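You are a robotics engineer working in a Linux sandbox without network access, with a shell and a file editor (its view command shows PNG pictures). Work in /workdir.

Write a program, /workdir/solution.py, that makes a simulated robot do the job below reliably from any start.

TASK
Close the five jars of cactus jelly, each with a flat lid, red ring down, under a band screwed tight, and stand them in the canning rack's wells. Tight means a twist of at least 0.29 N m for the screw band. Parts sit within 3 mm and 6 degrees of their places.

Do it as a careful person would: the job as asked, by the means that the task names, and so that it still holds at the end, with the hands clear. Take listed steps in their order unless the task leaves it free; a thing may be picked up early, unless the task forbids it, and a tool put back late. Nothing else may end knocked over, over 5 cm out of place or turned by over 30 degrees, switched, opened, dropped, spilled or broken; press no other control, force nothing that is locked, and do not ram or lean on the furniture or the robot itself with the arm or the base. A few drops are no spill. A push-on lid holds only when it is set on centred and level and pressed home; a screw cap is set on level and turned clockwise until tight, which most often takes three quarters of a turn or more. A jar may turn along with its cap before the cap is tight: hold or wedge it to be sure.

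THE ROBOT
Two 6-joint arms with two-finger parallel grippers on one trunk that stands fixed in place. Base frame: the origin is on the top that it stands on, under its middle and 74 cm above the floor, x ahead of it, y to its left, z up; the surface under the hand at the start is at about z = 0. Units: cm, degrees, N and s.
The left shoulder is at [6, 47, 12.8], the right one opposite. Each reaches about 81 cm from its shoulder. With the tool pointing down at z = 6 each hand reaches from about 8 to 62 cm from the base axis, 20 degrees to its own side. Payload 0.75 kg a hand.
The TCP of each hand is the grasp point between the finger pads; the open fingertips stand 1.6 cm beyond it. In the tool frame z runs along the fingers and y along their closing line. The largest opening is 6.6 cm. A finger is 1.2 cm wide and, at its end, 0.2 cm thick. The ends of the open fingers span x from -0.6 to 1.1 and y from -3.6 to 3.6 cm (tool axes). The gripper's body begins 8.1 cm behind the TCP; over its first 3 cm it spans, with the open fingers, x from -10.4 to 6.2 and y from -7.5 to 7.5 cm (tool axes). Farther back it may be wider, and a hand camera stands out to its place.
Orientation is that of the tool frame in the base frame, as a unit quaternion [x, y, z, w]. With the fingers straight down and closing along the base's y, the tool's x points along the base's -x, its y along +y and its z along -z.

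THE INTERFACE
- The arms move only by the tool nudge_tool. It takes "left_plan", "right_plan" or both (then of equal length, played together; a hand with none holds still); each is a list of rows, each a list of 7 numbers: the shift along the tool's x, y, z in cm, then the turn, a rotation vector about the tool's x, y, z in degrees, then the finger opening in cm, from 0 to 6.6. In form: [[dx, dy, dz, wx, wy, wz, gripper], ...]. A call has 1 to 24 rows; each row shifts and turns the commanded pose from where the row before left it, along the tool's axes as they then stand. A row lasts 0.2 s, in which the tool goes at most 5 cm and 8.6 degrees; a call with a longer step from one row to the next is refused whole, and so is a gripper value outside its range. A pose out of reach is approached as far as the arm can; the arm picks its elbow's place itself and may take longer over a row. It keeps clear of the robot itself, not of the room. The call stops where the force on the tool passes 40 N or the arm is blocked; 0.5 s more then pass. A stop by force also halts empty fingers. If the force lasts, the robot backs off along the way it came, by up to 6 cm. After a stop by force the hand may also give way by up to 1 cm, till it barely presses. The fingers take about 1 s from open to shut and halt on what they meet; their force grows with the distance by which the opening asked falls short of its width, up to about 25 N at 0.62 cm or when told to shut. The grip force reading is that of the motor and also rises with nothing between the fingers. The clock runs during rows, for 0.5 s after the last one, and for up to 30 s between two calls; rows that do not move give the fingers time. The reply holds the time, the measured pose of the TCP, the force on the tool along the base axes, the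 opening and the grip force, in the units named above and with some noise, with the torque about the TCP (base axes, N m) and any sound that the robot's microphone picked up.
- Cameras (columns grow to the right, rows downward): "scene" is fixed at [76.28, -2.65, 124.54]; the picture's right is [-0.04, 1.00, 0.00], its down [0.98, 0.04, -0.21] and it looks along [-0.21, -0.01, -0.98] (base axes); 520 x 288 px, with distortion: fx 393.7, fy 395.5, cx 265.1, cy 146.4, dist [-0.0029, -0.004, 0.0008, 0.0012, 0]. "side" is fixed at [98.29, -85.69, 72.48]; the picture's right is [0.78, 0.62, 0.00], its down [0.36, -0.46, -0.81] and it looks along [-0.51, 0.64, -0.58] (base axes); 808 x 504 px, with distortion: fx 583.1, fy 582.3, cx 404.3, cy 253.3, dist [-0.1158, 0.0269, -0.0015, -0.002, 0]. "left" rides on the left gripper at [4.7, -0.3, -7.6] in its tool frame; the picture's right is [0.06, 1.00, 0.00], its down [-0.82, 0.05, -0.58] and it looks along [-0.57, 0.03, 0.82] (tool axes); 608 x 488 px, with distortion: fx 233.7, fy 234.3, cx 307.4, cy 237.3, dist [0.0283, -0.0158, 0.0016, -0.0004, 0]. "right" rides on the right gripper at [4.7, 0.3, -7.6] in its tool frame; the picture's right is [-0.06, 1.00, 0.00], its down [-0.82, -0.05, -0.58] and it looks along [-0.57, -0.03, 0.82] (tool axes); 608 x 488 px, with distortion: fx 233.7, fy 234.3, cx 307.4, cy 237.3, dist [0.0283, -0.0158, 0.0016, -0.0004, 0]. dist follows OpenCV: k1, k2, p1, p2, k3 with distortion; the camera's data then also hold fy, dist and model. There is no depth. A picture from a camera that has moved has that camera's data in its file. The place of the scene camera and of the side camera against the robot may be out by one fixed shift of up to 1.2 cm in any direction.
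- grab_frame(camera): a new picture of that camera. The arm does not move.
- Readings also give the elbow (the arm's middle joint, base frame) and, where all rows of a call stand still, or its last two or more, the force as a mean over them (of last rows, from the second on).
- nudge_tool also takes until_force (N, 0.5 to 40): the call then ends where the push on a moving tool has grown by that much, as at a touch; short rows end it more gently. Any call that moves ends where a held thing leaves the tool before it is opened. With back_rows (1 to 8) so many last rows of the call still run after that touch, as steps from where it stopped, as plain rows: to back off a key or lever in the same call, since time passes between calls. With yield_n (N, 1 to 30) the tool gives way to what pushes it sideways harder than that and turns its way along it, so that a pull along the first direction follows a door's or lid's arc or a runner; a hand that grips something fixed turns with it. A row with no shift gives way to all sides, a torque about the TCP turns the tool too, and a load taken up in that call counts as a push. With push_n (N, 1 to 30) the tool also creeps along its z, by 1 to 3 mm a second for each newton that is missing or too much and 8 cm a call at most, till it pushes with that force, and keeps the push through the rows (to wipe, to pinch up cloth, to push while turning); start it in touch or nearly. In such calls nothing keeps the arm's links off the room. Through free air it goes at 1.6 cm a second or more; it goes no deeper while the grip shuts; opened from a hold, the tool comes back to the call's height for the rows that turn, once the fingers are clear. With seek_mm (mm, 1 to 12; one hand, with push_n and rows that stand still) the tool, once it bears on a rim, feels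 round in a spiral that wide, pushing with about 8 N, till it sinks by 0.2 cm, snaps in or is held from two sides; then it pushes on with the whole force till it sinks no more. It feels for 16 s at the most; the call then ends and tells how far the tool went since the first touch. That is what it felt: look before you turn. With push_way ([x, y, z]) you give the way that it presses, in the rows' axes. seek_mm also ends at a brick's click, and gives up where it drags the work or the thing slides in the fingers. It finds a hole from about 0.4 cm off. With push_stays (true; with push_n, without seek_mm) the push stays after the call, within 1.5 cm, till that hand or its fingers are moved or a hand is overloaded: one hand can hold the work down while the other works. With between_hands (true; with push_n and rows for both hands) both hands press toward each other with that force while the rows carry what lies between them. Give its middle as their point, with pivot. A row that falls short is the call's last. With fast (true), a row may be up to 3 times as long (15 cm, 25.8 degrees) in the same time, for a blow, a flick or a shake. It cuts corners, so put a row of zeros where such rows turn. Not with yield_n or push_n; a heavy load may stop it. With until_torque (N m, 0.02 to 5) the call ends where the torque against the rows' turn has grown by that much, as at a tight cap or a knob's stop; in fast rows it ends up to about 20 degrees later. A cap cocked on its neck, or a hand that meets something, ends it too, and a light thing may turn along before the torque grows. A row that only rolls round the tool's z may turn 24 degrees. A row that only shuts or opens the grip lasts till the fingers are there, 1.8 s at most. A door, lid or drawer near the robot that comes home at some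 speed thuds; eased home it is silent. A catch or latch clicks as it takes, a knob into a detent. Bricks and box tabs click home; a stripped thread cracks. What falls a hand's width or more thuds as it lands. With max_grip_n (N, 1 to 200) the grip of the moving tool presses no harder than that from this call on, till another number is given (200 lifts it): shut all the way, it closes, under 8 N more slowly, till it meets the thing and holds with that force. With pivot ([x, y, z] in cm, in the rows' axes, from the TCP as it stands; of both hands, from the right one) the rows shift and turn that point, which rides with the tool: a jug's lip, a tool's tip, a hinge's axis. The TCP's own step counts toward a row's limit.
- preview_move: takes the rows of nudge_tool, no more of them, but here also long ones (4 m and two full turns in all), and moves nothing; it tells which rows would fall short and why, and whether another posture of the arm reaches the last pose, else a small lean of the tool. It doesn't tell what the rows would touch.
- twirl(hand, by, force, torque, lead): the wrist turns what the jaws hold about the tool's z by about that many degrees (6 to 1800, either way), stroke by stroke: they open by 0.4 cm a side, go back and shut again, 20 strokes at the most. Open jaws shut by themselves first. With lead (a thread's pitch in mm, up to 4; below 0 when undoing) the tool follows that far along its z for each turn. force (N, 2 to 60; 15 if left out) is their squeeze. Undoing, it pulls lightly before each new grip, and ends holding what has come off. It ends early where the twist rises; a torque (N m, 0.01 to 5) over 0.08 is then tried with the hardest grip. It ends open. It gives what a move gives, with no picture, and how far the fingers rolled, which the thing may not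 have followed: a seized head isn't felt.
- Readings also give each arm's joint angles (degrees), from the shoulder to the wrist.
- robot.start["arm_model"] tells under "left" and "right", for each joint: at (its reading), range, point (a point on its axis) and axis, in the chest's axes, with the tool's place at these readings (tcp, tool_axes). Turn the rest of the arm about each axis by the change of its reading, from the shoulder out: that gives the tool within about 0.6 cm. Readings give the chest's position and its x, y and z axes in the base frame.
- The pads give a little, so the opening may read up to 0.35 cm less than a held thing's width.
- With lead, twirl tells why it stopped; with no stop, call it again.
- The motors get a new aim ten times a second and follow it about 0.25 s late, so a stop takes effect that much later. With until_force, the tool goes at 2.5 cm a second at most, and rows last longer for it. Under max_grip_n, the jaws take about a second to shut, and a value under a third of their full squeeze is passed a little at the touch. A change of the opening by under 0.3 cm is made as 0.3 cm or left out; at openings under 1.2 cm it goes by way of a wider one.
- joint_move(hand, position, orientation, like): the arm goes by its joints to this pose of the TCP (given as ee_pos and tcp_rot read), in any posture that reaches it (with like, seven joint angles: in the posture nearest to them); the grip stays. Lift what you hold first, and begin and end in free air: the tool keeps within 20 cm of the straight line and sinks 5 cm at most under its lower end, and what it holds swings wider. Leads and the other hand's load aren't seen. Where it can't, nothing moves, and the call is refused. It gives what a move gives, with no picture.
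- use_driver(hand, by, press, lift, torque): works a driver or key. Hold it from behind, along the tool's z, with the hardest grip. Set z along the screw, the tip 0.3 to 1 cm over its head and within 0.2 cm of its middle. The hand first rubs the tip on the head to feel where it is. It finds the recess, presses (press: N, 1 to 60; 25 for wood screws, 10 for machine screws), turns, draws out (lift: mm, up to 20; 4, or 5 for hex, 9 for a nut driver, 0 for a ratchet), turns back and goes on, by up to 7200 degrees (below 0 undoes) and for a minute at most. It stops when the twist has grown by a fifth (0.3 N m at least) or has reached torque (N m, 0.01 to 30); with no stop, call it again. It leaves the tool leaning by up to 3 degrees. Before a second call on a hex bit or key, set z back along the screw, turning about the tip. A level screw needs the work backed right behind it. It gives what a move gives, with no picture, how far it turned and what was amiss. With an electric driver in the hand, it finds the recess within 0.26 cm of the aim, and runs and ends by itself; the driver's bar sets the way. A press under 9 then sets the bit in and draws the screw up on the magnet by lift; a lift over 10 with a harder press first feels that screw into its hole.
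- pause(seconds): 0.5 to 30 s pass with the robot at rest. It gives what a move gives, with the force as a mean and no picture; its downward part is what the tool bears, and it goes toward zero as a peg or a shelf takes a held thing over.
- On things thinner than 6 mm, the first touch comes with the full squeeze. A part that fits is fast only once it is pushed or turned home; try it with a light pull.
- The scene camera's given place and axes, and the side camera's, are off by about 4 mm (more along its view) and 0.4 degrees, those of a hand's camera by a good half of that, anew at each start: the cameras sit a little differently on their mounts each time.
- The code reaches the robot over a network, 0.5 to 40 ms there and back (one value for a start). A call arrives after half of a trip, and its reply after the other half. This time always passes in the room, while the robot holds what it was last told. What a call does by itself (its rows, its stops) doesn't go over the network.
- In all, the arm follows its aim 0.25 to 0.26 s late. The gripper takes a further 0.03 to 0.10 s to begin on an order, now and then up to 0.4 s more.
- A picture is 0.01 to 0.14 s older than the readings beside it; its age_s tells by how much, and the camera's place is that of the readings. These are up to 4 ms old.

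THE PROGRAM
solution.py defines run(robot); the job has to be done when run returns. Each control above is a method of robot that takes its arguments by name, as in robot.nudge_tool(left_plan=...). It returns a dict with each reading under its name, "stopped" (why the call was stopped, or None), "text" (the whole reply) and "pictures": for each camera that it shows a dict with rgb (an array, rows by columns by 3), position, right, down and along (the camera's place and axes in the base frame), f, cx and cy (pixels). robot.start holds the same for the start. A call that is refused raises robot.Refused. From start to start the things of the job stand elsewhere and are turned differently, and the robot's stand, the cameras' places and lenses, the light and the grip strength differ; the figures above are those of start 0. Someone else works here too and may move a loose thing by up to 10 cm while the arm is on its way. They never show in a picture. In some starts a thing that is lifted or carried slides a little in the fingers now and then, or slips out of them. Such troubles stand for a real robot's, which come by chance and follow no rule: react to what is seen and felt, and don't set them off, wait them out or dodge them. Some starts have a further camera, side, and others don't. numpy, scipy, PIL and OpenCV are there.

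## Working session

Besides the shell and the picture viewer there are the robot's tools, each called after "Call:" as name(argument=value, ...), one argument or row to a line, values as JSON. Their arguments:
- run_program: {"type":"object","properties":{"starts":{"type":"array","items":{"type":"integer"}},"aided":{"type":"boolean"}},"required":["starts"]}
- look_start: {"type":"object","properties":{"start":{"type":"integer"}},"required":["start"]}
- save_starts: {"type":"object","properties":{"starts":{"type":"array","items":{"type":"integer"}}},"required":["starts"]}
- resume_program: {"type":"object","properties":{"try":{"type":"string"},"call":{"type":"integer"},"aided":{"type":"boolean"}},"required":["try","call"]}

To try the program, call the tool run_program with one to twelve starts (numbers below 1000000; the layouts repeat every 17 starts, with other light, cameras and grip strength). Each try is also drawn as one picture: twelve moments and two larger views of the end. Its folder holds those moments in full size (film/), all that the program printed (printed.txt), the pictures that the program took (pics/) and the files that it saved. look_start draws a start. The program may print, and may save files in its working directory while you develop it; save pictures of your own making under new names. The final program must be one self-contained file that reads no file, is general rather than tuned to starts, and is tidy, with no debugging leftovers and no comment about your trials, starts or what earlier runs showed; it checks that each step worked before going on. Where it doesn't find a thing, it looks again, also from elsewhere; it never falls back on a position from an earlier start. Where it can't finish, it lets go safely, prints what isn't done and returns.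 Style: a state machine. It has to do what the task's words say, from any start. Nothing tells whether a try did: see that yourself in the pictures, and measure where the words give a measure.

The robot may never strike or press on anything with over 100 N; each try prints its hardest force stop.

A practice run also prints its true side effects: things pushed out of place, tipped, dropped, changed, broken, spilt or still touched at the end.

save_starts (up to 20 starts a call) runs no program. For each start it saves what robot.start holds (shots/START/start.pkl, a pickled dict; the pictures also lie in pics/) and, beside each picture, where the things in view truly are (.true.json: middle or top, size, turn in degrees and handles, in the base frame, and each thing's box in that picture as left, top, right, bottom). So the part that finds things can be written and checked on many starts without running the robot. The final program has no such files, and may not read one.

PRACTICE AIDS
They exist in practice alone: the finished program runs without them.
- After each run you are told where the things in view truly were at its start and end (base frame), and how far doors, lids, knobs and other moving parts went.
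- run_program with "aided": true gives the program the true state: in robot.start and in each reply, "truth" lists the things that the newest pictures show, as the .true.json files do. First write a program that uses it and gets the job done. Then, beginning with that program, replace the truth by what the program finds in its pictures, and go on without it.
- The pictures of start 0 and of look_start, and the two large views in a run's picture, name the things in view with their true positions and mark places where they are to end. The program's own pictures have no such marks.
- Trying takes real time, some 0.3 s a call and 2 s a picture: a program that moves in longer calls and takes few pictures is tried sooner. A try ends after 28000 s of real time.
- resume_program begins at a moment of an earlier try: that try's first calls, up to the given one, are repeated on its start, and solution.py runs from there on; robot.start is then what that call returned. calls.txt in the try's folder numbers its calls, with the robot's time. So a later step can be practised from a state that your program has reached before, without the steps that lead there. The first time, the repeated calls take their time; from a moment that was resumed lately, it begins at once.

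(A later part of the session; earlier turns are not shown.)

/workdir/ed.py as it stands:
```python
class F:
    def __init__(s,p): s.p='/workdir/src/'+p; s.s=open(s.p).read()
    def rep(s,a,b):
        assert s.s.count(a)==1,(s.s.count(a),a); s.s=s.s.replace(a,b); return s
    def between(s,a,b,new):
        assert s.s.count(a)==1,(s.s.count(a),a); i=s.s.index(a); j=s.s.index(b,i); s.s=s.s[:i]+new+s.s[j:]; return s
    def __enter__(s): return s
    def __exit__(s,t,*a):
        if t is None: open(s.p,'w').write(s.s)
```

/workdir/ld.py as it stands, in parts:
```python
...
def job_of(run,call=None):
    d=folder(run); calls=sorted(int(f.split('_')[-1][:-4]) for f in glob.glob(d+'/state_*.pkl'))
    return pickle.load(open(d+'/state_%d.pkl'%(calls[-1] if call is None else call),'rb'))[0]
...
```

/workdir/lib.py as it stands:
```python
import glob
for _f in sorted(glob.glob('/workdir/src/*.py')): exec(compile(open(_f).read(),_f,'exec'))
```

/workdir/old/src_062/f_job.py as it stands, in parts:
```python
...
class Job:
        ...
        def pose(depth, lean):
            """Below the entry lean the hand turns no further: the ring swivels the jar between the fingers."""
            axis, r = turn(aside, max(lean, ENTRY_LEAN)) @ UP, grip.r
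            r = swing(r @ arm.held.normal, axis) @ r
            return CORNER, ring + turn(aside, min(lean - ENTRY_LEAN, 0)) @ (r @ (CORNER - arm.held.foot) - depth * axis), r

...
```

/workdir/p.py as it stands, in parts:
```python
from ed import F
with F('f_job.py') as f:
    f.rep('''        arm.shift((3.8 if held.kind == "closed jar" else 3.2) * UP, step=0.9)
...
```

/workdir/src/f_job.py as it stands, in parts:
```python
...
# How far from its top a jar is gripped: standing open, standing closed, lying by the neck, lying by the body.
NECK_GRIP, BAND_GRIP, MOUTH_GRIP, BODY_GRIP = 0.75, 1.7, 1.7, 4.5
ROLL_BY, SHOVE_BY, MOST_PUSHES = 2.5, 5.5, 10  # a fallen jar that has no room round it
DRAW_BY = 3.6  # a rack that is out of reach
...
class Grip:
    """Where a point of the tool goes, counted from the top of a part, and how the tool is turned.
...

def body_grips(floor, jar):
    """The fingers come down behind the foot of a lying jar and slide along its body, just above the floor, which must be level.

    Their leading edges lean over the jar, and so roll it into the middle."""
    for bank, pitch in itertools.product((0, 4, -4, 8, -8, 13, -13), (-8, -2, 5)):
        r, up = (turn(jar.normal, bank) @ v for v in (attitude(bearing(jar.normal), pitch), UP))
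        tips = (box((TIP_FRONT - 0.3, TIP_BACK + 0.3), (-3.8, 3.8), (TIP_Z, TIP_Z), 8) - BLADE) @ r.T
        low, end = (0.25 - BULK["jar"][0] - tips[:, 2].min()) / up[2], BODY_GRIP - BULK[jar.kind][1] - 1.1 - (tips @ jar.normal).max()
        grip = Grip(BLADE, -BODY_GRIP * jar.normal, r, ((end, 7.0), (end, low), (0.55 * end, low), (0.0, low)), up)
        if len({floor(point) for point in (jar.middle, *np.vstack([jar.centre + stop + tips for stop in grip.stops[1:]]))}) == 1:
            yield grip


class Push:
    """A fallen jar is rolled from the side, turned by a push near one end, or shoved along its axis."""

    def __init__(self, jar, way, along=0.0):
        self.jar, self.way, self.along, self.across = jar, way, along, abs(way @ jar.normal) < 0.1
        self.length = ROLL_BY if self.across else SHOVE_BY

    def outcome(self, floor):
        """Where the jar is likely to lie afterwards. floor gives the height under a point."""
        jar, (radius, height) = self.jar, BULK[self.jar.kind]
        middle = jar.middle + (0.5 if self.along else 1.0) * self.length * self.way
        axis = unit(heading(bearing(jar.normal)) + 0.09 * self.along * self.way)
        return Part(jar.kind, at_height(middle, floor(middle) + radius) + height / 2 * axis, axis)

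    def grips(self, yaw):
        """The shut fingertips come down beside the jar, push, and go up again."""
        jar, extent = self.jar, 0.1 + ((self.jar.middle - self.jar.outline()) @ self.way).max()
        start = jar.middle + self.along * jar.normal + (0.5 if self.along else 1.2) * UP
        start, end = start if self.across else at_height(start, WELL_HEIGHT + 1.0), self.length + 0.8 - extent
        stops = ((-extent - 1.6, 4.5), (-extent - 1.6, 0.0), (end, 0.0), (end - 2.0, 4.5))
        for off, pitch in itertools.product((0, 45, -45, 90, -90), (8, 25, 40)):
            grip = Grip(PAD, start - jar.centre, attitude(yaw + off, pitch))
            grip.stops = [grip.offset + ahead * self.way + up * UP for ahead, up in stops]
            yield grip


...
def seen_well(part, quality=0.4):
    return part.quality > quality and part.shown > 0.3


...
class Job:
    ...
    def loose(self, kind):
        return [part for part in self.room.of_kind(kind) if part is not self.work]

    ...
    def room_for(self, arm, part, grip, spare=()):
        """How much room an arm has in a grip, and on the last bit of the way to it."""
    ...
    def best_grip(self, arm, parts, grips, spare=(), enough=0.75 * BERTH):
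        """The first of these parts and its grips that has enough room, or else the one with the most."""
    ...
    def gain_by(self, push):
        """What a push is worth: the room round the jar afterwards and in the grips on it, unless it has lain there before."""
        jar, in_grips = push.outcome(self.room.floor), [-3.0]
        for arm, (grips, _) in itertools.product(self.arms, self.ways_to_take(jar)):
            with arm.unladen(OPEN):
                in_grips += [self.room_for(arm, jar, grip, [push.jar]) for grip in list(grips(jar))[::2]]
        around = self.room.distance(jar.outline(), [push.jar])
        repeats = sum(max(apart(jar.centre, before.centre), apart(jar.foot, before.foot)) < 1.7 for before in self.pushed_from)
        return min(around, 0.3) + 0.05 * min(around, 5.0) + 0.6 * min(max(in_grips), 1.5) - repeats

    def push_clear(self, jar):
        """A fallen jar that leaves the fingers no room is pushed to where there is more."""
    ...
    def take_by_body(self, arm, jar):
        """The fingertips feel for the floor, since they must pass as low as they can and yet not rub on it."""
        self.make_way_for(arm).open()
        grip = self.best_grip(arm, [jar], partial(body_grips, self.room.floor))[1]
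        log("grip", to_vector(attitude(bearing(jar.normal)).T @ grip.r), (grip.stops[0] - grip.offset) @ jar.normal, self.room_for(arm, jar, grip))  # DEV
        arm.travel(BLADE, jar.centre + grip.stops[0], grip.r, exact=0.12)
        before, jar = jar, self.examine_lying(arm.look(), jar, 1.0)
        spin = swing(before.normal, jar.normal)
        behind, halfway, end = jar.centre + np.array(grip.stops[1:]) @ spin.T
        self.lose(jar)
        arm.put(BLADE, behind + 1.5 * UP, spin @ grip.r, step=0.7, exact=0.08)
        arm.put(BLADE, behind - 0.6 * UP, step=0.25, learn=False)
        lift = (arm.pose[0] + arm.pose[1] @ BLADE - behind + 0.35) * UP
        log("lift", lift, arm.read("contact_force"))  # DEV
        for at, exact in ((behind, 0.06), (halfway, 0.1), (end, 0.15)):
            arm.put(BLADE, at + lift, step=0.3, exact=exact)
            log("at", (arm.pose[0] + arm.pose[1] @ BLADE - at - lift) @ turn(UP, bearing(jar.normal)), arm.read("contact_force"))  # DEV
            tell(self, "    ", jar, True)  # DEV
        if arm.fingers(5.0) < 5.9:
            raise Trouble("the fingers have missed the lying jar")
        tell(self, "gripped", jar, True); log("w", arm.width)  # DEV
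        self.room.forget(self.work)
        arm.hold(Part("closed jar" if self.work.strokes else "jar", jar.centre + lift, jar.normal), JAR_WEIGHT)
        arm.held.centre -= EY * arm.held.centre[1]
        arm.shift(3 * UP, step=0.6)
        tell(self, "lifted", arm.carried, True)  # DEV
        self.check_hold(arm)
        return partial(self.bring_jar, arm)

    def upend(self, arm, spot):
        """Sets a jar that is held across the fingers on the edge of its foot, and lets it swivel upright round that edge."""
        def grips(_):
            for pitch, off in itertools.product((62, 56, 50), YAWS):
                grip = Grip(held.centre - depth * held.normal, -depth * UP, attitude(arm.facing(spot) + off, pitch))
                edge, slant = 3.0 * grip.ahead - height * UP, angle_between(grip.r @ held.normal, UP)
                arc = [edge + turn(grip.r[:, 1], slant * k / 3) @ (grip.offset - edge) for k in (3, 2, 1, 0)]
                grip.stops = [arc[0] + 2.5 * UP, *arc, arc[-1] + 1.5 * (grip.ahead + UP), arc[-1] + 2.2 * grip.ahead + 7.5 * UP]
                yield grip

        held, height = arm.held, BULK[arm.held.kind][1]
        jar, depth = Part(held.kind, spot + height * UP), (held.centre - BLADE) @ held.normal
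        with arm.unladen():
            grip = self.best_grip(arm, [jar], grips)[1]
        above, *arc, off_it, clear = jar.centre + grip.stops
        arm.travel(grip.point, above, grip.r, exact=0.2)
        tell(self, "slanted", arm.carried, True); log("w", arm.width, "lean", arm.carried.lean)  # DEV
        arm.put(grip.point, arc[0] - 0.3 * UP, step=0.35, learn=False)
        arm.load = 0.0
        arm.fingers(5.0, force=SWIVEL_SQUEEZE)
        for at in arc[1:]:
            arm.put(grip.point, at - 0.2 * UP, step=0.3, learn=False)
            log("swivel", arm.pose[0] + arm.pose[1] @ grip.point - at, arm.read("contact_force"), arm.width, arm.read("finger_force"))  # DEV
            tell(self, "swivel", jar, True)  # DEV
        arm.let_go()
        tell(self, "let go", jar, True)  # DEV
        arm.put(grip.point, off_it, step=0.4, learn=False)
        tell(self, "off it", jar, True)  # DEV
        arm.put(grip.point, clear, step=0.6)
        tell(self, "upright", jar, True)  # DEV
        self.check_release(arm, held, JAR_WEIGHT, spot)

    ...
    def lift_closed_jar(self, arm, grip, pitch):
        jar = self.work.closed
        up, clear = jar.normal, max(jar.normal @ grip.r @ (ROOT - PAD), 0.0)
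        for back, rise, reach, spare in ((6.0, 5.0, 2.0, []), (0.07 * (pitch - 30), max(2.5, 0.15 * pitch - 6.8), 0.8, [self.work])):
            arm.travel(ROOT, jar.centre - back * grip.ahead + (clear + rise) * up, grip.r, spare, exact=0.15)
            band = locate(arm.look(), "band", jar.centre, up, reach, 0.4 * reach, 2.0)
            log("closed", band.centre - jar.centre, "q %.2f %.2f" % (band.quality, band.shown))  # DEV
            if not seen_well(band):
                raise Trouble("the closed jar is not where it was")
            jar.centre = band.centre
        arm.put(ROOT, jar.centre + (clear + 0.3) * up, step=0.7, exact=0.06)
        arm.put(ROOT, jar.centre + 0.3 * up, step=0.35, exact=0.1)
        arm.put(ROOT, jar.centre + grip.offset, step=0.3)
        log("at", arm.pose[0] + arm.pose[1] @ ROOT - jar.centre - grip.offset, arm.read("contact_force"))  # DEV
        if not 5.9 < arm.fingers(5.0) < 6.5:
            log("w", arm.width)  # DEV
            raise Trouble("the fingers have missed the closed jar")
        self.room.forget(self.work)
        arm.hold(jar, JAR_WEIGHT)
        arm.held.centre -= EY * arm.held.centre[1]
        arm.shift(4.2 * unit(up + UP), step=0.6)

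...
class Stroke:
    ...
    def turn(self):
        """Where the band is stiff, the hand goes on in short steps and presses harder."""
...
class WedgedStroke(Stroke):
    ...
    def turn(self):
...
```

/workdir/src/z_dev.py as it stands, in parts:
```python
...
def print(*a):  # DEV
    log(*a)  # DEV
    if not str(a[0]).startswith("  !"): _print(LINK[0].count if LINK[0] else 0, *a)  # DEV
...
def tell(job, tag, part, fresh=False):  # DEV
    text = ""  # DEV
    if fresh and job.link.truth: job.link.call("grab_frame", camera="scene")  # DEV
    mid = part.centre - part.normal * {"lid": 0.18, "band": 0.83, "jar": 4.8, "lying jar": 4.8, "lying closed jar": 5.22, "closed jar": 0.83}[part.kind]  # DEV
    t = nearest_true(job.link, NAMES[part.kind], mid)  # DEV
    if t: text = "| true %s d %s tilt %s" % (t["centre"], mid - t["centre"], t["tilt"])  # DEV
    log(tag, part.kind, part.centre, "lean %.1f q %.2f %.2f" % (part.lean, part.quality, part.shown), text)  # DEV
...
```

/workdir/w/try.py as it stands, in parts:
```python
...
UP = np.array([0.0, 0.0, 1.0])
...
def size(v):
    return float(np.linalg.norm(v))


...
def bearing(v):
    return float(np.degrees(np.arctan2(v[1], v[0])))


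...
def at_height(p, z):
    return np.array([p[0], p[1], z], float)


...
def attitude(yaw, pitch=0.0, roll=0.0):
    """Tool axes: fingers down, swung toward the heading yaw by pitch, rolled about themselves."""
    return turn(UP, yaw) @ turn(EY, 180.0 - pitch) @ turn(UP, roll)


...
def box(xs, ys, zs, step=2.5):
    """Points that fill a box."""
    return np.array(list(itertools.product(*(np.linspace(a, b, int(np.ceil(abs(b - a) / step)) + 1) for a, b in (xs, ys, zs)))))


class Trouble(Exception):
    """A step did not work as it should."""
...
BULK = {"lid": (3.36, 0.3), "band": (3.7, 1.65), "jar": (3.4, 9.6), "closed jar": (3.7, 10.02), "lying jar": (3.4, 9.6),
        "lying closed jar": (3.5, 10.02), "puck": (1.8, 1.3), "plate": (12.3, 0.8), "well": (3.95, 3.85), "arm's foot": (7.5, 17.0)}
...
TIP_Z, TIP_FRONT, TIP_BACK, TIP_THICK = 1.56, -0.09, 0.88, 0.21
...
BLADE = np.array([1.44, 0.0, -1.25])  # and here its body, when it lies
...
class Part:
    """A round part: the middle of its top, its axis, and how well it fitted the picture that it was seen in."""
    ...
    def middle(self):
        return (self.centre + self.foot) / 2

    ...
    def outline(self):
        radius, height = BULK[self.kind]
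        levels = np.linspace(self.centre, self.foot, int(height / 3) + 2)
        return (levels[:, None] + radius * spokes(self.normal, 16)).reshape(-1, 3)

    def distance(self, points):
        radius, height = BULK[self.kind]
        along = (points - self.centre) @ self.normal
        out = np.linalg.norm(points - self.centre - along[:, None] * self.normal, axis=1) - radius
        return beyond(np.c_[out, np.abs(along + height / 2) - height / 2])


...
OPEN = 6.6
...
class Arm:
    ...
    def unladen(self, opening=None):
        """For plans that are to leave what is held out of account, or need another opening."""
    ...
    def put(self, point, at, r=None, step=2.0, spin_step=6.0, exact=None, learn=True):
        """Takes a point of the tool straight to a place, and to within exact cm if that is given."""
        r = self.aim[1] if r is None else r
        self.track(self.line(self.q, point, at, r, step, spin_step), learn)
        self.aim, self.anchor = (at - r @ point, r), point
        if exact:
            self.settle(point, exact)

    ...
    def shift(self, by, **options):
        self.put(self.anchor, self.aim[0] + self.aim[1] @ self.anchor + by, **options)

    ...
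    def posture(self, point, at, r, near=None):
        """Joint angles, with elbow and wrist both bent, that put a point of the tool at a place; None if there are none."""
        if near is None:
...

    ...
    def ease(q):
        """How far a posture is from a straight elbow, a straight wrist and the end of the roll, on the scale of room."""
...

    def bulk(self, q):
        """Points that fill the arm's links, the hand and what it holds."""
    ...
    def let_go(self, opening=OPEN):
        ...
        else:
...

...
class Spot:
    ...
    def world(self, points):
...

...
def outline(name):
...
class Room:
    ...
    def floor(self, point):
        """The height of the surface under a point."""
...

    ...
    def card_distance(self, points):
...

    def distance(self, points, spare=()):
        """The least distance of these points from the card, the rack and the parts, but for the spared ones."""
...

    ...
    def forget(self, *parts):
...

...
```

View /workdir/runs/109_start253/film.png

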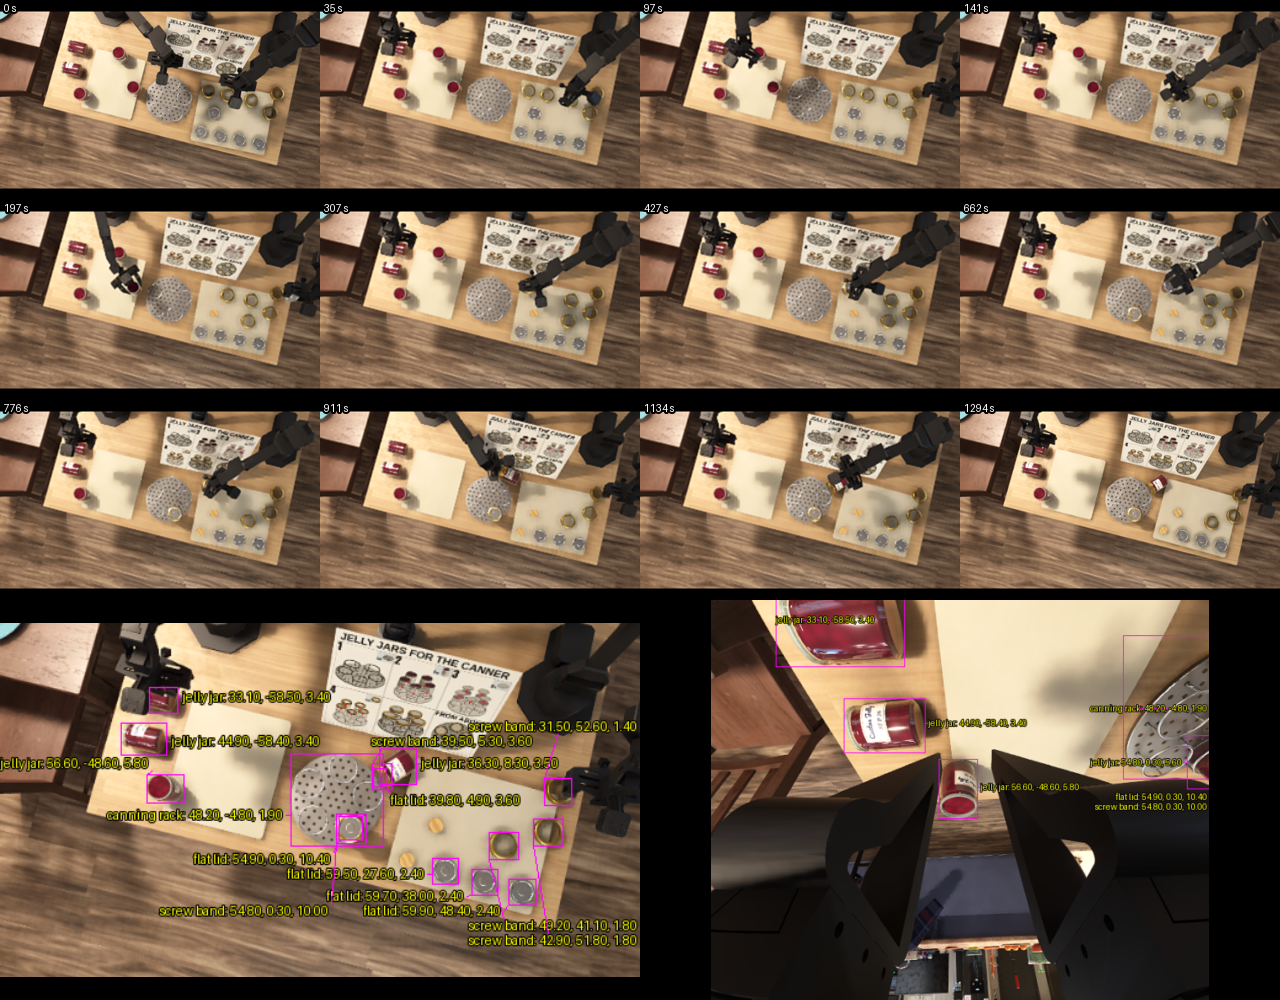

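```bash
cd /workdir && python - <<'E'
from ed import F
with F('f_job.py') as f:
    f.rep("0.75, 1.7, 1.7, 4.5","0.75, 1.7, 1.7, 5.4")
    f.rep("""        above, *arc, off_it, clear = jar.centre + grip.stops
""","""        above, *arc = jar.centre + grip.stops[:-2]
""")
    f.rep("""        arm.let_go()
        tell(self, "let go", jar, True)  # DEV
        arm.put(grip.point, off_it, step=0.4, learn=False)
        tell(self, "off it", jar, True)  # DEV
        arm.put(grip.point, clear, step=0.6)
""","""        (p, r), deeper = arm.pose, 1.5 + np.clip(5 * (arm.width - 6.32), 0.0, 1.4)
        arm.let_go()
        tell(self, "let go", jar, True)  # DEV
        arm.put(grip.point, p + r @ grip.point + deeper * grip.ahead + 1.8 * UP, step=0.4, learn=False)
        tell(self, "off it", jar, True)  # DEV
        arm.shift(0.7 * grip.ahead + 6.6 * UP, step=0.6)
""")
    f.rep("arc[-1] + 1.5 * (grip.ahead + UP), arc[-1] + 2.2 * grip.ahead + 7.5 * UP]","arc[-1] + 1.5 * (grip.ahead + UP), arc[-1] + 2.2 * grip.ahead + 8.4 * UP]")
    f.rep('''        """Sets a jar that is held across the fingers on the edge of its foot, and lets it swivel upright round that edge."""
''','''        """Sets a jar that is held across the fingers on the edge of its foot, and lets it swivel upright round that edge.

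        The wider the fingers then stand, the nearer it is to their tips, and the farther they must go on before they rise."""
''')
    f.rep("""            if not seen_well(band):
                raise Trouble("the closed jar is not where it was")
""","""            if not seen_well(band, 0.28 if spare and size(band.centre - jar.centre) < 0.45 else 0.4):
                raise Trouble("the closed jar is not where it was")
""")
E
cat > t106.py <<'E'
from ld import *
import lib,time
job=job_of('109_start253',563); job.room.forget(job.work)
R=job.room
print('card',R.card.origin,R.card.yaw,'mat',R.mat.origin,R.mat.yaw,'rack',R.rack.origin,R.rack.yaw,'board',R.board.origin,R.board.yaw)
print('card foot',R.card.world([[0,-21,0],[0,21,0]]),'mat corners',R.mat.world([[-16.4,-20.1,0],[16.4,-20.1,0],[-16.4,20.1,0]]))
print([ (p.kind,p.centre.round(1)) for p in R.parts])
for call in (563,578,591,604,616,628,641,653):
    job=job_of('109_start253',call); job.room.forget(job.work); R=job.room
    jar=job.loose('lying closed jar')[0]
    print(call,'middle',jar.middle.round(1),'bearing',round(bearing(jar.normal)))
    for arm in job.arms:
        with arm.unladen(OPEN):
            lev=[job.room_for(arm,jar,g) for g in body_grips(R.floor,jar)]
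            G=list(body_grips(lambda p:0,jar)); al=[job.room_for(arm,jar,g) for g in G]
            g=G[int(np.argmax(al))]
            det=[]
            for s in g.stops:
                q=arm.posture(g.point,jar.centre+s,g.r)
                if q is None: det.append(None); continue
                pts=arm.bulk(q); det.append((round(R.card_distance(pts),1),round(R.distance(pts,[jar]),1),round(arm.ease(q),1)))
            print('   ',arm.hand,'level',len(lev),np.round(max(lev,default=-9),1),'any',np.round(max(al),1),det)
E
python t106.py
```

```text
card [29.5   7.15  0.  ] 1.375 mat [48.95 30.8   0.  ] 1.75 rack [47.75 -4.59  0.  ] -35.445426274873334 board [ 47.2  -35.45   0.  ] 0.0
card foot [[ 30.   -13.84   0.  ]
 [ 29.    28.14   0.  ]] mat corners [[33.17 10.21  0.  ]
 [65.96 11.21  0.  ]
 [31.94 50.39  0.  ]]
[('band', array([41.8, 49.4,  2.7])), ('lid', array([59.1, 46.9,  2.6])), ('lid', array([59.4, 36.5,  2.6])), ('band', array([30.8, 50.6,  2.6])), ('jar', array([ 56.2, -48.8,  10.8])), ('lying jar', array([ 32.6, -63.5,   3.4])), ('lying jar', array([ 44.5, -63.4,   3.4])), ('band', array([48.7, 39.1,  2.6])), ('puck', array([49.2, 20.6,  2.5])), ('closed jar', array([54.4,  0.4, 10.8])), ('lid', array([60.6, 26.2,  2.4])), ('puck', array([60.4, 15.9,  2.5])), ('lying closed jar', array([31.9, -1.4,  3.5]))]
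563 middle [33.   3.5  3.5] bearing -102
    left level 18 0.1 any 0.4 [(np.float64(5.3), 5.3, np.float64(3.7)), (np.float64(1.9), 1.9, np.float64(4.7)), (np.float64(1.2), 1.2, np.float64(3.9)), (np.float64(0.4), 0.4, np.float64(2.7))]
    right level 18 -inf any -inf [None, None, (np.float64(-0.1), -0.3, np.float64(0.1)), (np.float64(-0.3), -1.4, np.float64(0.2))]
578 middle [33.3  7.9  3.5] bearing -79
    left level 0 -9 any -0.7 [(np.float64(4.0), 4.0, np.float64(5.3)), (np.float64(-0.1), -0.7, np.float64(6.0)), (np.float64(0.4), 0.4, np.float64(5.1)), (np.float64(1.0), 1.0, np.float64(3.9))]
    right level 0 -9 any -inf [None, None, None, (np.float64(0.1), 0.1, np.float64(0.6))]
591 middle [33.3  7.6  3.5] bearing -42
    left level 0 -9 any -2.1 [(np.float64(1.0), 1.0, np.float64(6.4)), (np.float64(-0.4), -2.1, np.float64(6.8)), (np.float64(-0.4), -2.1, np.float64(5.9)), (np.float64(1.8), 1.8, np.float64(4.6))]
    right level 0 -9 any -2.5 [(np.float64(-0.5), -2.5, np.float64(1.1)), (np.float64(-0.4), -2.2, np.float64(1.1)), (np.float64(-0.5), -2.4, np.float64(1.8)), (np.float64(0.8), 0.8, np.float64(2.4))]
604 middle [34.8  8.9  3.5] bearing -31
    left level 0 -9 any -2.0 [(np.float64(0.4), 0.4, np.float64(6.1)), (np.float64(-0.4), -2.0, np.float64(6.8)), (np.float64(0.2), 0.2, np.float64(5.9)), (np.float64(3.3), 3.3, np.float64(4.7))]
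    right level 0 -9 any -2.1 [(np.float64(-0.3), -1.3, np.float64(0.4)), (np.float64(-0.4), -2.1, np.float64(0.3)), (np.float64(-0.2), -1.1, np.float64(0.4)), (np.float64(0.3), 0.3, np.float64(0.7))]
616 middle [33.3  5.4  3.5] bearing -29
    left level 21 -2.3 any -2.3 [(np.float64(0.3), 0.3, np.float64(6.9)), (np.float64(-0.5), -2.3, np.float64(5.4)), (np.float64(-0.5), -2.3, np.float64(5.9)), (np.float64(2.6), 2.6, np.float64(5.5))]
    right level 21 -2.4 any -2.4 [(np.float64(-0.5), -2.4, np.float64(1.5)), (np.float64(-0.4), -2.2, np.float64(1.8)), (np.float64(-0.4), -2.0, np.float64(2.0)), (np.float64(2.1), 2.1, np.float64(2.1))]
628 middle [33.   5.1  3.5] bearing -51
    left level 10 -2.3 any -2.3 [(np.float64(1.2), 1.2, np.float64(6.3)), (np.float64(-0.5), -2.3, np.float64(6.8)), (np.float64(-0.4), -2.2, np.float64(5.8)), (np.float64(1.3), 1.3, np.float64(4.4))]
    right level 10 -inf any -2.5 [(np.float64(-0.4), -2.2, np.float64(0.7)), (np.float64(-0.5), -2.3, np.float64(1.2)), (np.float64(-0.5), -2.5, np.float64(2.1)), (np.float64(0.3), 0.3, np.float64(2.9))]
641 middle [34.1  6.3  3.5] bearing -48
    left level 0 -9 any -2.0 [(np.float64(2.0), 2.0, np.float64(7.1)), (np.float64(-0.4), -2.0, np.float64(5.8)), (np.float64(0.1), 0.1, np.float64(6.3)), (np.float64(2.6), 2.6, np.float64(5.4))]
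    right level 0 -9 any -2.4 [(np.float64(-0.4), -2.0, np.float64(1.4)), (np.float64(-0.5), -2.3, np.float64(1.4)), (np.float64(-0.5), -2.4, np.float64(2.2)), (np.float64(1.1), 1.1, np.float64(2.9))]
653 middle [36.2  8.3  3.5] bearing -45
    left level 0 -9 any -0.2 [(np.float64(3.8), 3.8, np.float64(5.9)), (np.float64(-0.0), -0.2, np.float64(6.4)), (np.float64(1.9), 1.9, np.float64(5.4)), (np.float64(4.3), 3.0, np.float64(4.0))]
    right level 0 -9 any -inf [None, None, None, None]
```

```bash
cd /workdir && cat multi.py; cat src/z_dev.py; grep -n "class Part" -A58 src/b_vision.py
```

```text
# usage: python multi.py 'python dict source' ; start -> (run, call, STOP, EDIT)
import sys
open('/workdir/solution.py','w').write('''import sys,os; sys.path.insert(0,'/workdir')
import lib
from lib import *
CASES=%s
def run(robot):
    run_,call,lib.STOP,lib.EDIT=CASES[int(os.getcwd().split('start')[-1].split('_')[0])]
    lib.RESUME=(run_,call)
    try: lib.dev_run(robot)
    except SystemExit: pass
''' % sys.argv[1])
import runpy; runpy.run_path('/workdir/solution.py'); print('stub ok')
import pickle, time, glob as _glob  # DEV
np.set_printoptions(precision=2, suppress=True, linewidth=200)  # DEV
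RESUME, STOP, T0, LINK, SHOTS = None, None, time.time(), [None], []  # DEV
NAMES = {"lid": "flat lid", "band": "screw band", "jar": "jelly jar", "closed jar": "screw band", "lying jar": "jelly jar", "lying closed jar": "jelly jar"}  # DEV
def log(*a):  # DEV
    with open("log.txt", "a") as f: _print(LINK[0].count if LINK[0] else 0, *a, file=f)  # DEV
import builtins; _print = builtins.print  # DEV
def print(*a):  # DEV
    log(*a)  # DEV
    if not str(a[0]).startswith("  !"): _print(LINK[0].count if LINK[0] else 0, *a)  # DEV
def keep(arm, shot):  # DEV
    SHOTS.append((arm.link.count, arm.hand, shot.origin, shot.axes, shot.tool, shot.q, arm.width, shot.focal, shot.middle, shot.dist, arm.held and (arm.held.kind, arm.held.centre, arm.held.normal)))  # DEV
    pickle.dump(SHOTS, open("shots.pkl", "wb"))  # DEV
def nearest_true(link, name, at):  # DEV
    return min([t for t in link.truth or [] if t["name"] == name], key=lambda t: size(np.array(t["centre"]) - at), default=None)  # DEV
def tell(job, tag, part, fresh=False):  # DEV
    text = ""  # DEV
    if fresh and job.link.truth: job.link.call("grab_frame", camera="scene")  # DEV
    mid = part.centre - part.normal * {"lid": 0.18, "band": 0.83, "jar": 4.8, "lying jar": 4.8, "lying closed jar": 5.22, "closed jar": 0.83}[part.kind]  # DEV
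    t = nearest_true(job.link, NAMES[part.kind], mid)  # DEV
    if t: text = "| true %s d %s tilt %s" % (t["centre"], mid - t["centre"], t["tilt"])  # DEV
    log(tag, part.kind, part.centre, "lean %.1f q %.2f %.2f" % (part.lean, part.quality, part.shown), text)  # DEV
def angles(stroke):  # DEV
    link = stroke.arm.link  # DEV
    if not link.truth or not WATCH: return ""  # DEV
    link.call("grab_frame", camera="side" if "side" in WATCH else "scene")  # DEV
    j, b = nearest_true(link, "jelly jar", stroke.centre), nearest_true(link, "screw band", stroke.centre)  # DEV
    return "jar %s %s band %s %s" % (j["centre"], j["yaw"], b["centre"], b["yaw"])  # DEV
WATCH = ""  # DEV
def checkpoint(job, state):  # DEV
    LINK[0] = job.link  # DEV
    name = getattr(state, "func", state).__name__  # DEV
    log("==", name, "t %.0f real %.0f" % (job.link.reading["t"], time.time() - T0))  # DEV
    robot, reading = job.link.robot, job.link.reading  # DEV
    plays = [a.__dict__.pop("play", None) for a in (job.left, job.right)]  # DEV
    job.link.robot, job.link.reading = None, {k: v for k, v in reading.items() if k != "pictures"}  # DEV
    known = [a.known for a in (job.left, job.right)]  # DEV
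    job.left.known = job.right.known = (None, None)  # DEV
    pickle.dump((job, state), open("state_%d.pkl" % job.link.count, "wb"))  # DEV
    job.link.robot, job.link.reading = robot, reading  # DEV
    for a, play in zip((job.left, job.right), plays): a.__dict__.update({"play": play} if play else {})  # DEV
    if STOP and STOP(job, name): raise SystemExit  # DEV
def dev_run(robot):  # DEV
    if not RESUME: return run(robot)  # DEV
    job, state = pickle.load(open(sorted(_glob.glob("/workdir/runs/%s*/state_%d.pkl" % RESUME))[0], "rb"))  # DEV
    job.link.robot, job.link.truth = robot, robot.start.get("truth")  # DEV
    if not hasattr(job, "feel"): job.feel = Feel(); job.feel.twists = job.free_twists  # DEV
    if job.work and not hasattr(job.work, "twists"): job.work.twists, job.work.wedged = [], False  # DEV
    job.__dict__.setdefault("pushed_from", [])  # DEV
    if EDIT: state = EDIT(job) or state  # DEV
    job.run(state)  # DEV
EDIT, HALT, PROBES = None, False, None  # DEV
def trace(job, arm, kind):  # DEV
    inner = arm.play  # DEV
    def play(rows, **options):  # DEV
        inner(rows, **options)  # DEV
        F, (p, r) = arm.read("contact_force"), arm.pose  # DEV
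        job.link.call("grab_frame", camera=arm.hand)  # DEV
        t = nearest_true(job.link, NAMES[kind], p)  # DEV
        log("   ~ corner", p + r @ HEEL, "F", F, "w", arm.width, arm.read("finger_force"), "rows", len(rows), t and (t["centre"], t["tilt"]), [u["centre"] for u in job.link.truth if "rack" in u["name"]])  # DEV
    arm.play = play  # DEV
209:class Part:
210-    """A round part: the middle of its top, its axis, and how well it fitted the picture that it was seen in."""
211-
212-    def __init__(self, kind, centre, normal=UP, quality=0.0, shown=0.0):
213-        self.kind, self.centre, self.normal = kind, np.array(centre, float), np.array(normal, float)
214-        self.quality, self.shown = quality, shown
215-
216-    @property
217-    def lean(self):
218-        return angle_between(self.normal, UP)
219-
220-    @property
221-    def foot(self):
222-        return self.centre - BULK[self.kind][1] * self.normal
223-
224-    @property
225-    def middle(self):
226-        return (self.centre + self.foot) / 2
227-
228-    def moved(self, shift, rotation):
229-        return Part(self.kind, rotation @ self.centre + shift, rotation @ self.normal, self.quality, self.shown)
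230-
231-    def outline(self):
232-        radius, height = BULK[self.kind]
233-        levels = np.linspace(self.centre, self.foot, int(height / 3) + 2)
234-        return (levels[:, None] + radius * spokes(self.normal, 16)).reshape(-1, 3)
235-
236-    def distance(self, points):
237-        radius, height = BULK[self.kind]
238-        along = (points - self.centre) @ self.normal
239-        out = np.linalg.norm(points - self.centre - along[:, None] * self.normal, axis=1) - radius
240-        return beyond(np.c_[out, np.abs(along + height / 2) - height / 2])
241-
242-
243-def beyond(excess):
244-    """The distance from a solid, given how far points lie beyond each pair of its faces."""
245-    return np.linalg.norm(np.maximum(excess, 0), axis=1) + np.minimum(excess.max(1), 0)
246-
247-
248-def edges_of(kind, from_side=False):
249-    flank = FLANK if kind == "closed jar" or kind == "jar" and from_side else []
250-    return EDGES[kind] + [(radius, height - BULK[kind][1], *rest) for radius, height, *rest in flank]
251-
252-
253-def edge_points(shot, edge, centre, normal, count):
254-    radius, height, rounding, side = edge[:4]
255-    if side == WALL:
256-        toward = cross(cross(normal, shot.origin - centre), normal)
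257-        angle = np.degrees(np.arccos(min(radius / size(toward), 1)))
258-        out = np.repeat([turn(normal, sign * angle) @ unit(toward) for sign in (1, -1)], int(count * rounding / 20) + 3, 0)
259-        heights = np.tile(np.linspace(height, height - rounding, len(out) // 2), 2)[:, None]
260-        along = np.sign(cross(out, toward) @ normal)[:, None] * normal
261-        return centre + heights * normal + radius * out, along, np.full(len(out), angle > 30)
262-    out = spokes(normal, count)
263-    along = cross(normal, out)
264-    points = centre + height * normal + radius * out
265-    sight = unit(shot.origin - points)
266-    if rounding:
267-        points = points + rounding * unit(cross(along, sight)) * np.sign(sight @ normal)[:, None]
```

```bash
cd /workdir && python - <<'E'
from ed import F
with F('f_job.py') as f:
    f.between("def body_grips(floor, jar):","class Push:",'''def body_grips(floor, jar):
    """The fingers come down behind the foot of a lying jar and slide along its body, as low as the floor lets them.

    Their leading edges lean over the jar, and so roll it into the middle."""
    for behind, bank, pitch in itertools.product((1.1, 0.2), (0, 4, -4, 8, -8, 13, -13), (-8, -2, 5)):
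        r, up = (turn(jar.normal, bank) @ v for v in (attitude(bearing(jar.normal), pitch), UP))
        tips = (box((TIP_FRONT - 0.3, TIP_BACK + 0.3), (-3.8, 3.8), (TIP_Z, TIP_Z), 8) - BLADE) @ r.T
        start = BODY_GRIP - BULK[jar.kind][1] - behind - (tips @ jar.normal).max()
        lows = [max(floor(tip) + 0.3 - tip[2] for tip in jar.centre + (along - BODY_GRIP) * jar.normal + tips) / up[2]
                for along in np.linspace(start, 0, 6)]
        slide = [(share * start, max(lows)) for share in (1.0, 0.55, 0.0)]
        if max(lows) < 0.75 and lows[-1] < 0.45:
            yield Grip(BLADE, -BODY_GRIP * jar.normal, r, ((start, 7.0), (start, lows[0]), *slide, (0.0, lows[-1])), up)


''')
    f.rep("""        return Part(jar.kind, at_height(middle, floor(middle) + radius) + height / 2 * axis, axis)
""","""        return Part(jar.kind, at_height(middle, min(floor(middle) + radius, jar.middle[2])) + height / 2 * axis, axis)
""")
    f.rep('''"""Where the jar is likely to lie afterwards. floor gives the height under a point."""''','''"""Where the jar is likely to lie afterwards, if nothing stops it. floor gives the height under a point."""''')
    f.rep("""        around = self.room.distance(jar.outline(), [push.jar])
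""","""        sunk = max(self.room.floor(point) - point[2] for point in jar.outline() if self.room.floor(point) > 0)
        around = self.room.distance(jar.outline(), [push.jar])
""".replace("max(self.room.floor(point) - point[2] for point in jar.outline() if self.room.floor(point) > 0)","max(0.3, *(self.room.floor(point) - point[2] for point in jar.outline()))"))
    f.rep("+ 0.6 * min(max(in_grips), 1.5) - repeats","+ 0.6 * min(max(in_grips), 1.5) - 2 * sunk - repeats")
    f.rep("""        grip = self.best_grip(arm, [jar], partial(body_grips, self.room.floor))[1]
""","""        grip = self.best_grip(arm, [jar], partial(body_grips, self.room.floor), enough=0.5)[1]
""")
    f.rep("        behind, halfway, end = jar.centre + np.array(grip.stops[1:]) @ spin.T\n","        behind, *slide = jar.centre + np.array(grip.stops[1:]) @ spin.T\n")
    f.rep("        lift = (arm.pose[0] + arm.pose[1] @ BLADE - behind + 0.35) * UP\n","        lift = max((arm.pose[0] + arm.pose[1] @ BLADE - behind)[2] + 0.33, 0.1) * UP\n")
    f.rep("        for at, exact in ((behind, 0.06), (halfway, 0.1), (end, 0.15)):\n","        for at, exact in zip(slide, (0.06, 0.1, None, 0.15)):\n")
    f.rep("2.5, 5.5, 10  #","2.5, 5.5, 16  #")
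E
cat > t107.py <<'E'
from ld import *
import lib,time
lib.log=lambda *a: print('     ',*a)
class Stop(Exception): pass
def mw(arm): print('   -> arm',arm.hand); raise Stop
for call in (563,578,591,604,616,628,641,653):
    job=job_of('109_start253',call); job.room.forget(job.work); R=job.room
    jar=job.loose('lying closed jar')[0]; t=time.time()
    print(call,'middle',jar.middle.round(1),'bearing',round(bearing(jar.normal))); best=-9
    for arm in job.arms:
        with arm.unladen(OPEN):
            G=list(body_grips(R.floor,jar)); al=[job.room_for(arm,jar,g) for g in G]
            print('   ',arm.hand,len(G),np.round(max(al,default=-9),1)); best=max([best]+al)
    if best<=0:
        job.pushed_from=[]; job.make_way_for=mw
        try: job.push_clear(jar)
        except Stop: pass
    print('   time %.1f'%(time.time()-t))
E
python t107.py
```

```text
563 middle [33.   3.5  3.5] bearing -102
    left 33 0.3
    right 33 -inf
   time 1.1
578 middle [33.3  7.9  3.5] bearing -79
    left 18 -1.7
    right 18 -inf
      push [ 0.98  0.2  -0.  ] 0.0 gain -0.86 (True, np.float64(-0.6409821482446425))
      push [ 0.98  0.2  -0.  ] 3.7 gain -2.88 (True, np.float64(-2.6957829765960715))
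      push [ 0.98  0.2  -0.  ] -3.7 gain -0.97 (False, np.float64(-1.050209534726616))
      push [-0.98 -0.2   0.  ] 0.0 gain -4.40 (True, -4.102726378700297)
      push [-0.98 -0.2   0.  ] 3.7 gain -3.70 (True, np.float64(-3.4044610716281087))
      push [-0.98 -0.2   0.  ] -3.7 gain -3.45 (True, -3.1533662458134093)
      push [ 0.2  -0.98  0.  ] 0.0 gain -1.97 (True, np.float64(-1.673405115033843))
      push [-0.2   0.98 -0.  ] 0.0 gain -3.05 (True, np.float64(-2.748710299470413))
   -> arm left
   time 8.0
591 middle [33.3  7.6  3.5] bearing -42
    left 16 -2.4
    right 16 -2.5
      push [ 0.68  0.74 -0.  ] 0.0 gain -2.56 (True, np.float64(-2.2566718897831644))
      push [ 0.68  0.74 -0.  ] 3.7 gain -3.59 (True, -3.286277067797512)
      push [ 0.68  0.74 -0.  ] -3.7 gain -2.39 (False, np.float64(-3.05791291111966))
      push [-0.68 -0.74  0.  ] 0.0 gain -4.61 (True, -4.306732396545175)
      push [-0.68 -0.74  0.  ] 3.7 gain -4.21 (True, -3.9134296942113185)
      push [-0.68 -0.74  0.  ] -3.7 gain -4.06 (True, -3.759850125870134)
      push [ 0.74 -0.68  0.  ] 0.0 gain -3.25 (True, np.float64(-3.053349772842941))
      push [-0.74  0.68 -0.  ] 0.0 gain -4.51 (True, -4.206052459821342)
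   -> arm left
   time 8.9
604 middle [34.8  8.9  3.5] bearing -31
    left 12 -2.1
    right 12 -2.5
      push [ 0.52  0.85 -0.  ] 0.0 gain -1.90 (True, np.float64(-1.5955884389367743))
      push [ 0.52  0.85 -0.  ] 3.7 gain -2.32 (True, np.float64(-2.0242630403484814))
      push [ 0.52  0.85 -0.  ] -3.7 gain -2.30 (True, np.float64(-2.1027565396647616))
      push [-0.52 -0.85  0.  ] 0.0 gain -3.51 (True, -3.2132271831804062)
      push [-0.52 -0.85  0.  ] 3.7 gain -2.46 (True, np.float64(-2.156469183292772))
      push [-0.52 -0.85  0.  ] -3.7 gain -3.76 (True, -3.457261567547308)
      push [ 0.85 -0.52  0.  ] 0.0 gain -2.61 (True, np.float64(-2.4607238931301914))
      push [-0.85  0.52 -0.  ] 0.0 gain -5.49 (True, np.float64(-5.192033261070748))
   -> arm left
   time 7.9
616 middle [33.3  5.4  3.5] bearing -29
    left 34 -2.2
    right 34 -2.4
      push [ 0.49  0.87 -0.  ] 0.0 gain -1.90 (True, -1.6039530371477817)
      push [ 0.49  0.87 -0.  ] 3.7 gain -4.15 (True, -3.854371675101226)
      push [ 0.49  0.87 -0.  ] -3.7 gain -2.97 (False, -3.264242249957381)
      push [-0.49 -0.87  0.  ] 0.0 gain -3.75 (True, -3.446242534231566)
      push [-0.49 -0.87  0.  ] 3.7 gain -2.76 (True, -2.4586117122526745)
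      push [-0.49 -0.87  0.  ] -3.7 gain -4.12 (True, -3.824323756144694)
      push [ 0.87 -0.49  0.  ] 0.0 gain -3.74 (True, np.float64(-3.6947161915477778))
      push [-0.87  0.49 -0.  ] 0.0 gain -3.61 (True, -3.3129171347231803)
   -> arm left
   time 11.3
628 middle [33.   5.1  3.5] bearing -51
    left 30 -2.3
    right 30 -2.4
      push [ 0.78  0.63 -0.  ] 0.0 gain -3.23 (True, np.float64(-2.9268391162284684))
      push [ 0.78  0.63 -0.  ] 3.7 gain -5.01 (True, np.float64(-4.712652533120099))
      push [ 0.78  0.63 -0.  ] -3.7 gain -2.16 (False, np.float64(-2.872149965120097))
      push [-0.78 -0.63  0.  ] 0.0 gain -3.84 (True, -3.542714519293314)
      push [-0.78 -0.63  0.  ] 3.7 gain -4.27 (True, -3.9684930404008805)
      push [-0.78 -0.63  0.  ] -3.7 gain -4.19 (True, -3.8920689337614913)
      push [ 0.63 -0.78  0.  ] 0.0 gain -3.55 (True, np.float64(-3.2970553522538184))
      push [-0.63  0.78 -0.  ] 0.0 gain -4.20 (True, -3.916456894698911)
   -> arm left
   time 9.9
641 middle [34.1  6.3  3.5] bearing -48
    left 18 -2.1
    right 18 -2.3
      push [ 0.74  0.67 -0.  ] 0.0 gain -2.84 (True, np.float64(-2.5410708214416724))
      push [ 0.74  0.67 -0.  ] 3.7 gain -2.63 (True, np.float64(-2.334674286893782))
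      push [ 0.74  0.67 -0.  ] -3.7 gain -2.14 (True, np.float64(-2.1241608135931807))
      push [-0.74 -0.67  0.  ] 0.0 gain -4.31 (True, -4.010435030481676)
      push [-0.74 -0.67  0.  ] 3.7 gain -2.77 (True, -2.4695167495034225)
      push [-0.74 -0.67  0.  ] -3.7 gain -4.25 (True, -3.9498482625885947)
      push [ 0.67 -0.74  0.  ] 0.0 gain -3.69 (True, np.float64(-3.4560592505112715))
      push [-0.67  0.74 -0.  ] 0.0 gain -4.55 (True, -4.252421842872804)
   -> arm left
   time 8.3
653 middle [36.2  8.3  3.5] bearing -45
    left 14 0.3
    right 14 -inf
   time 0.5
```

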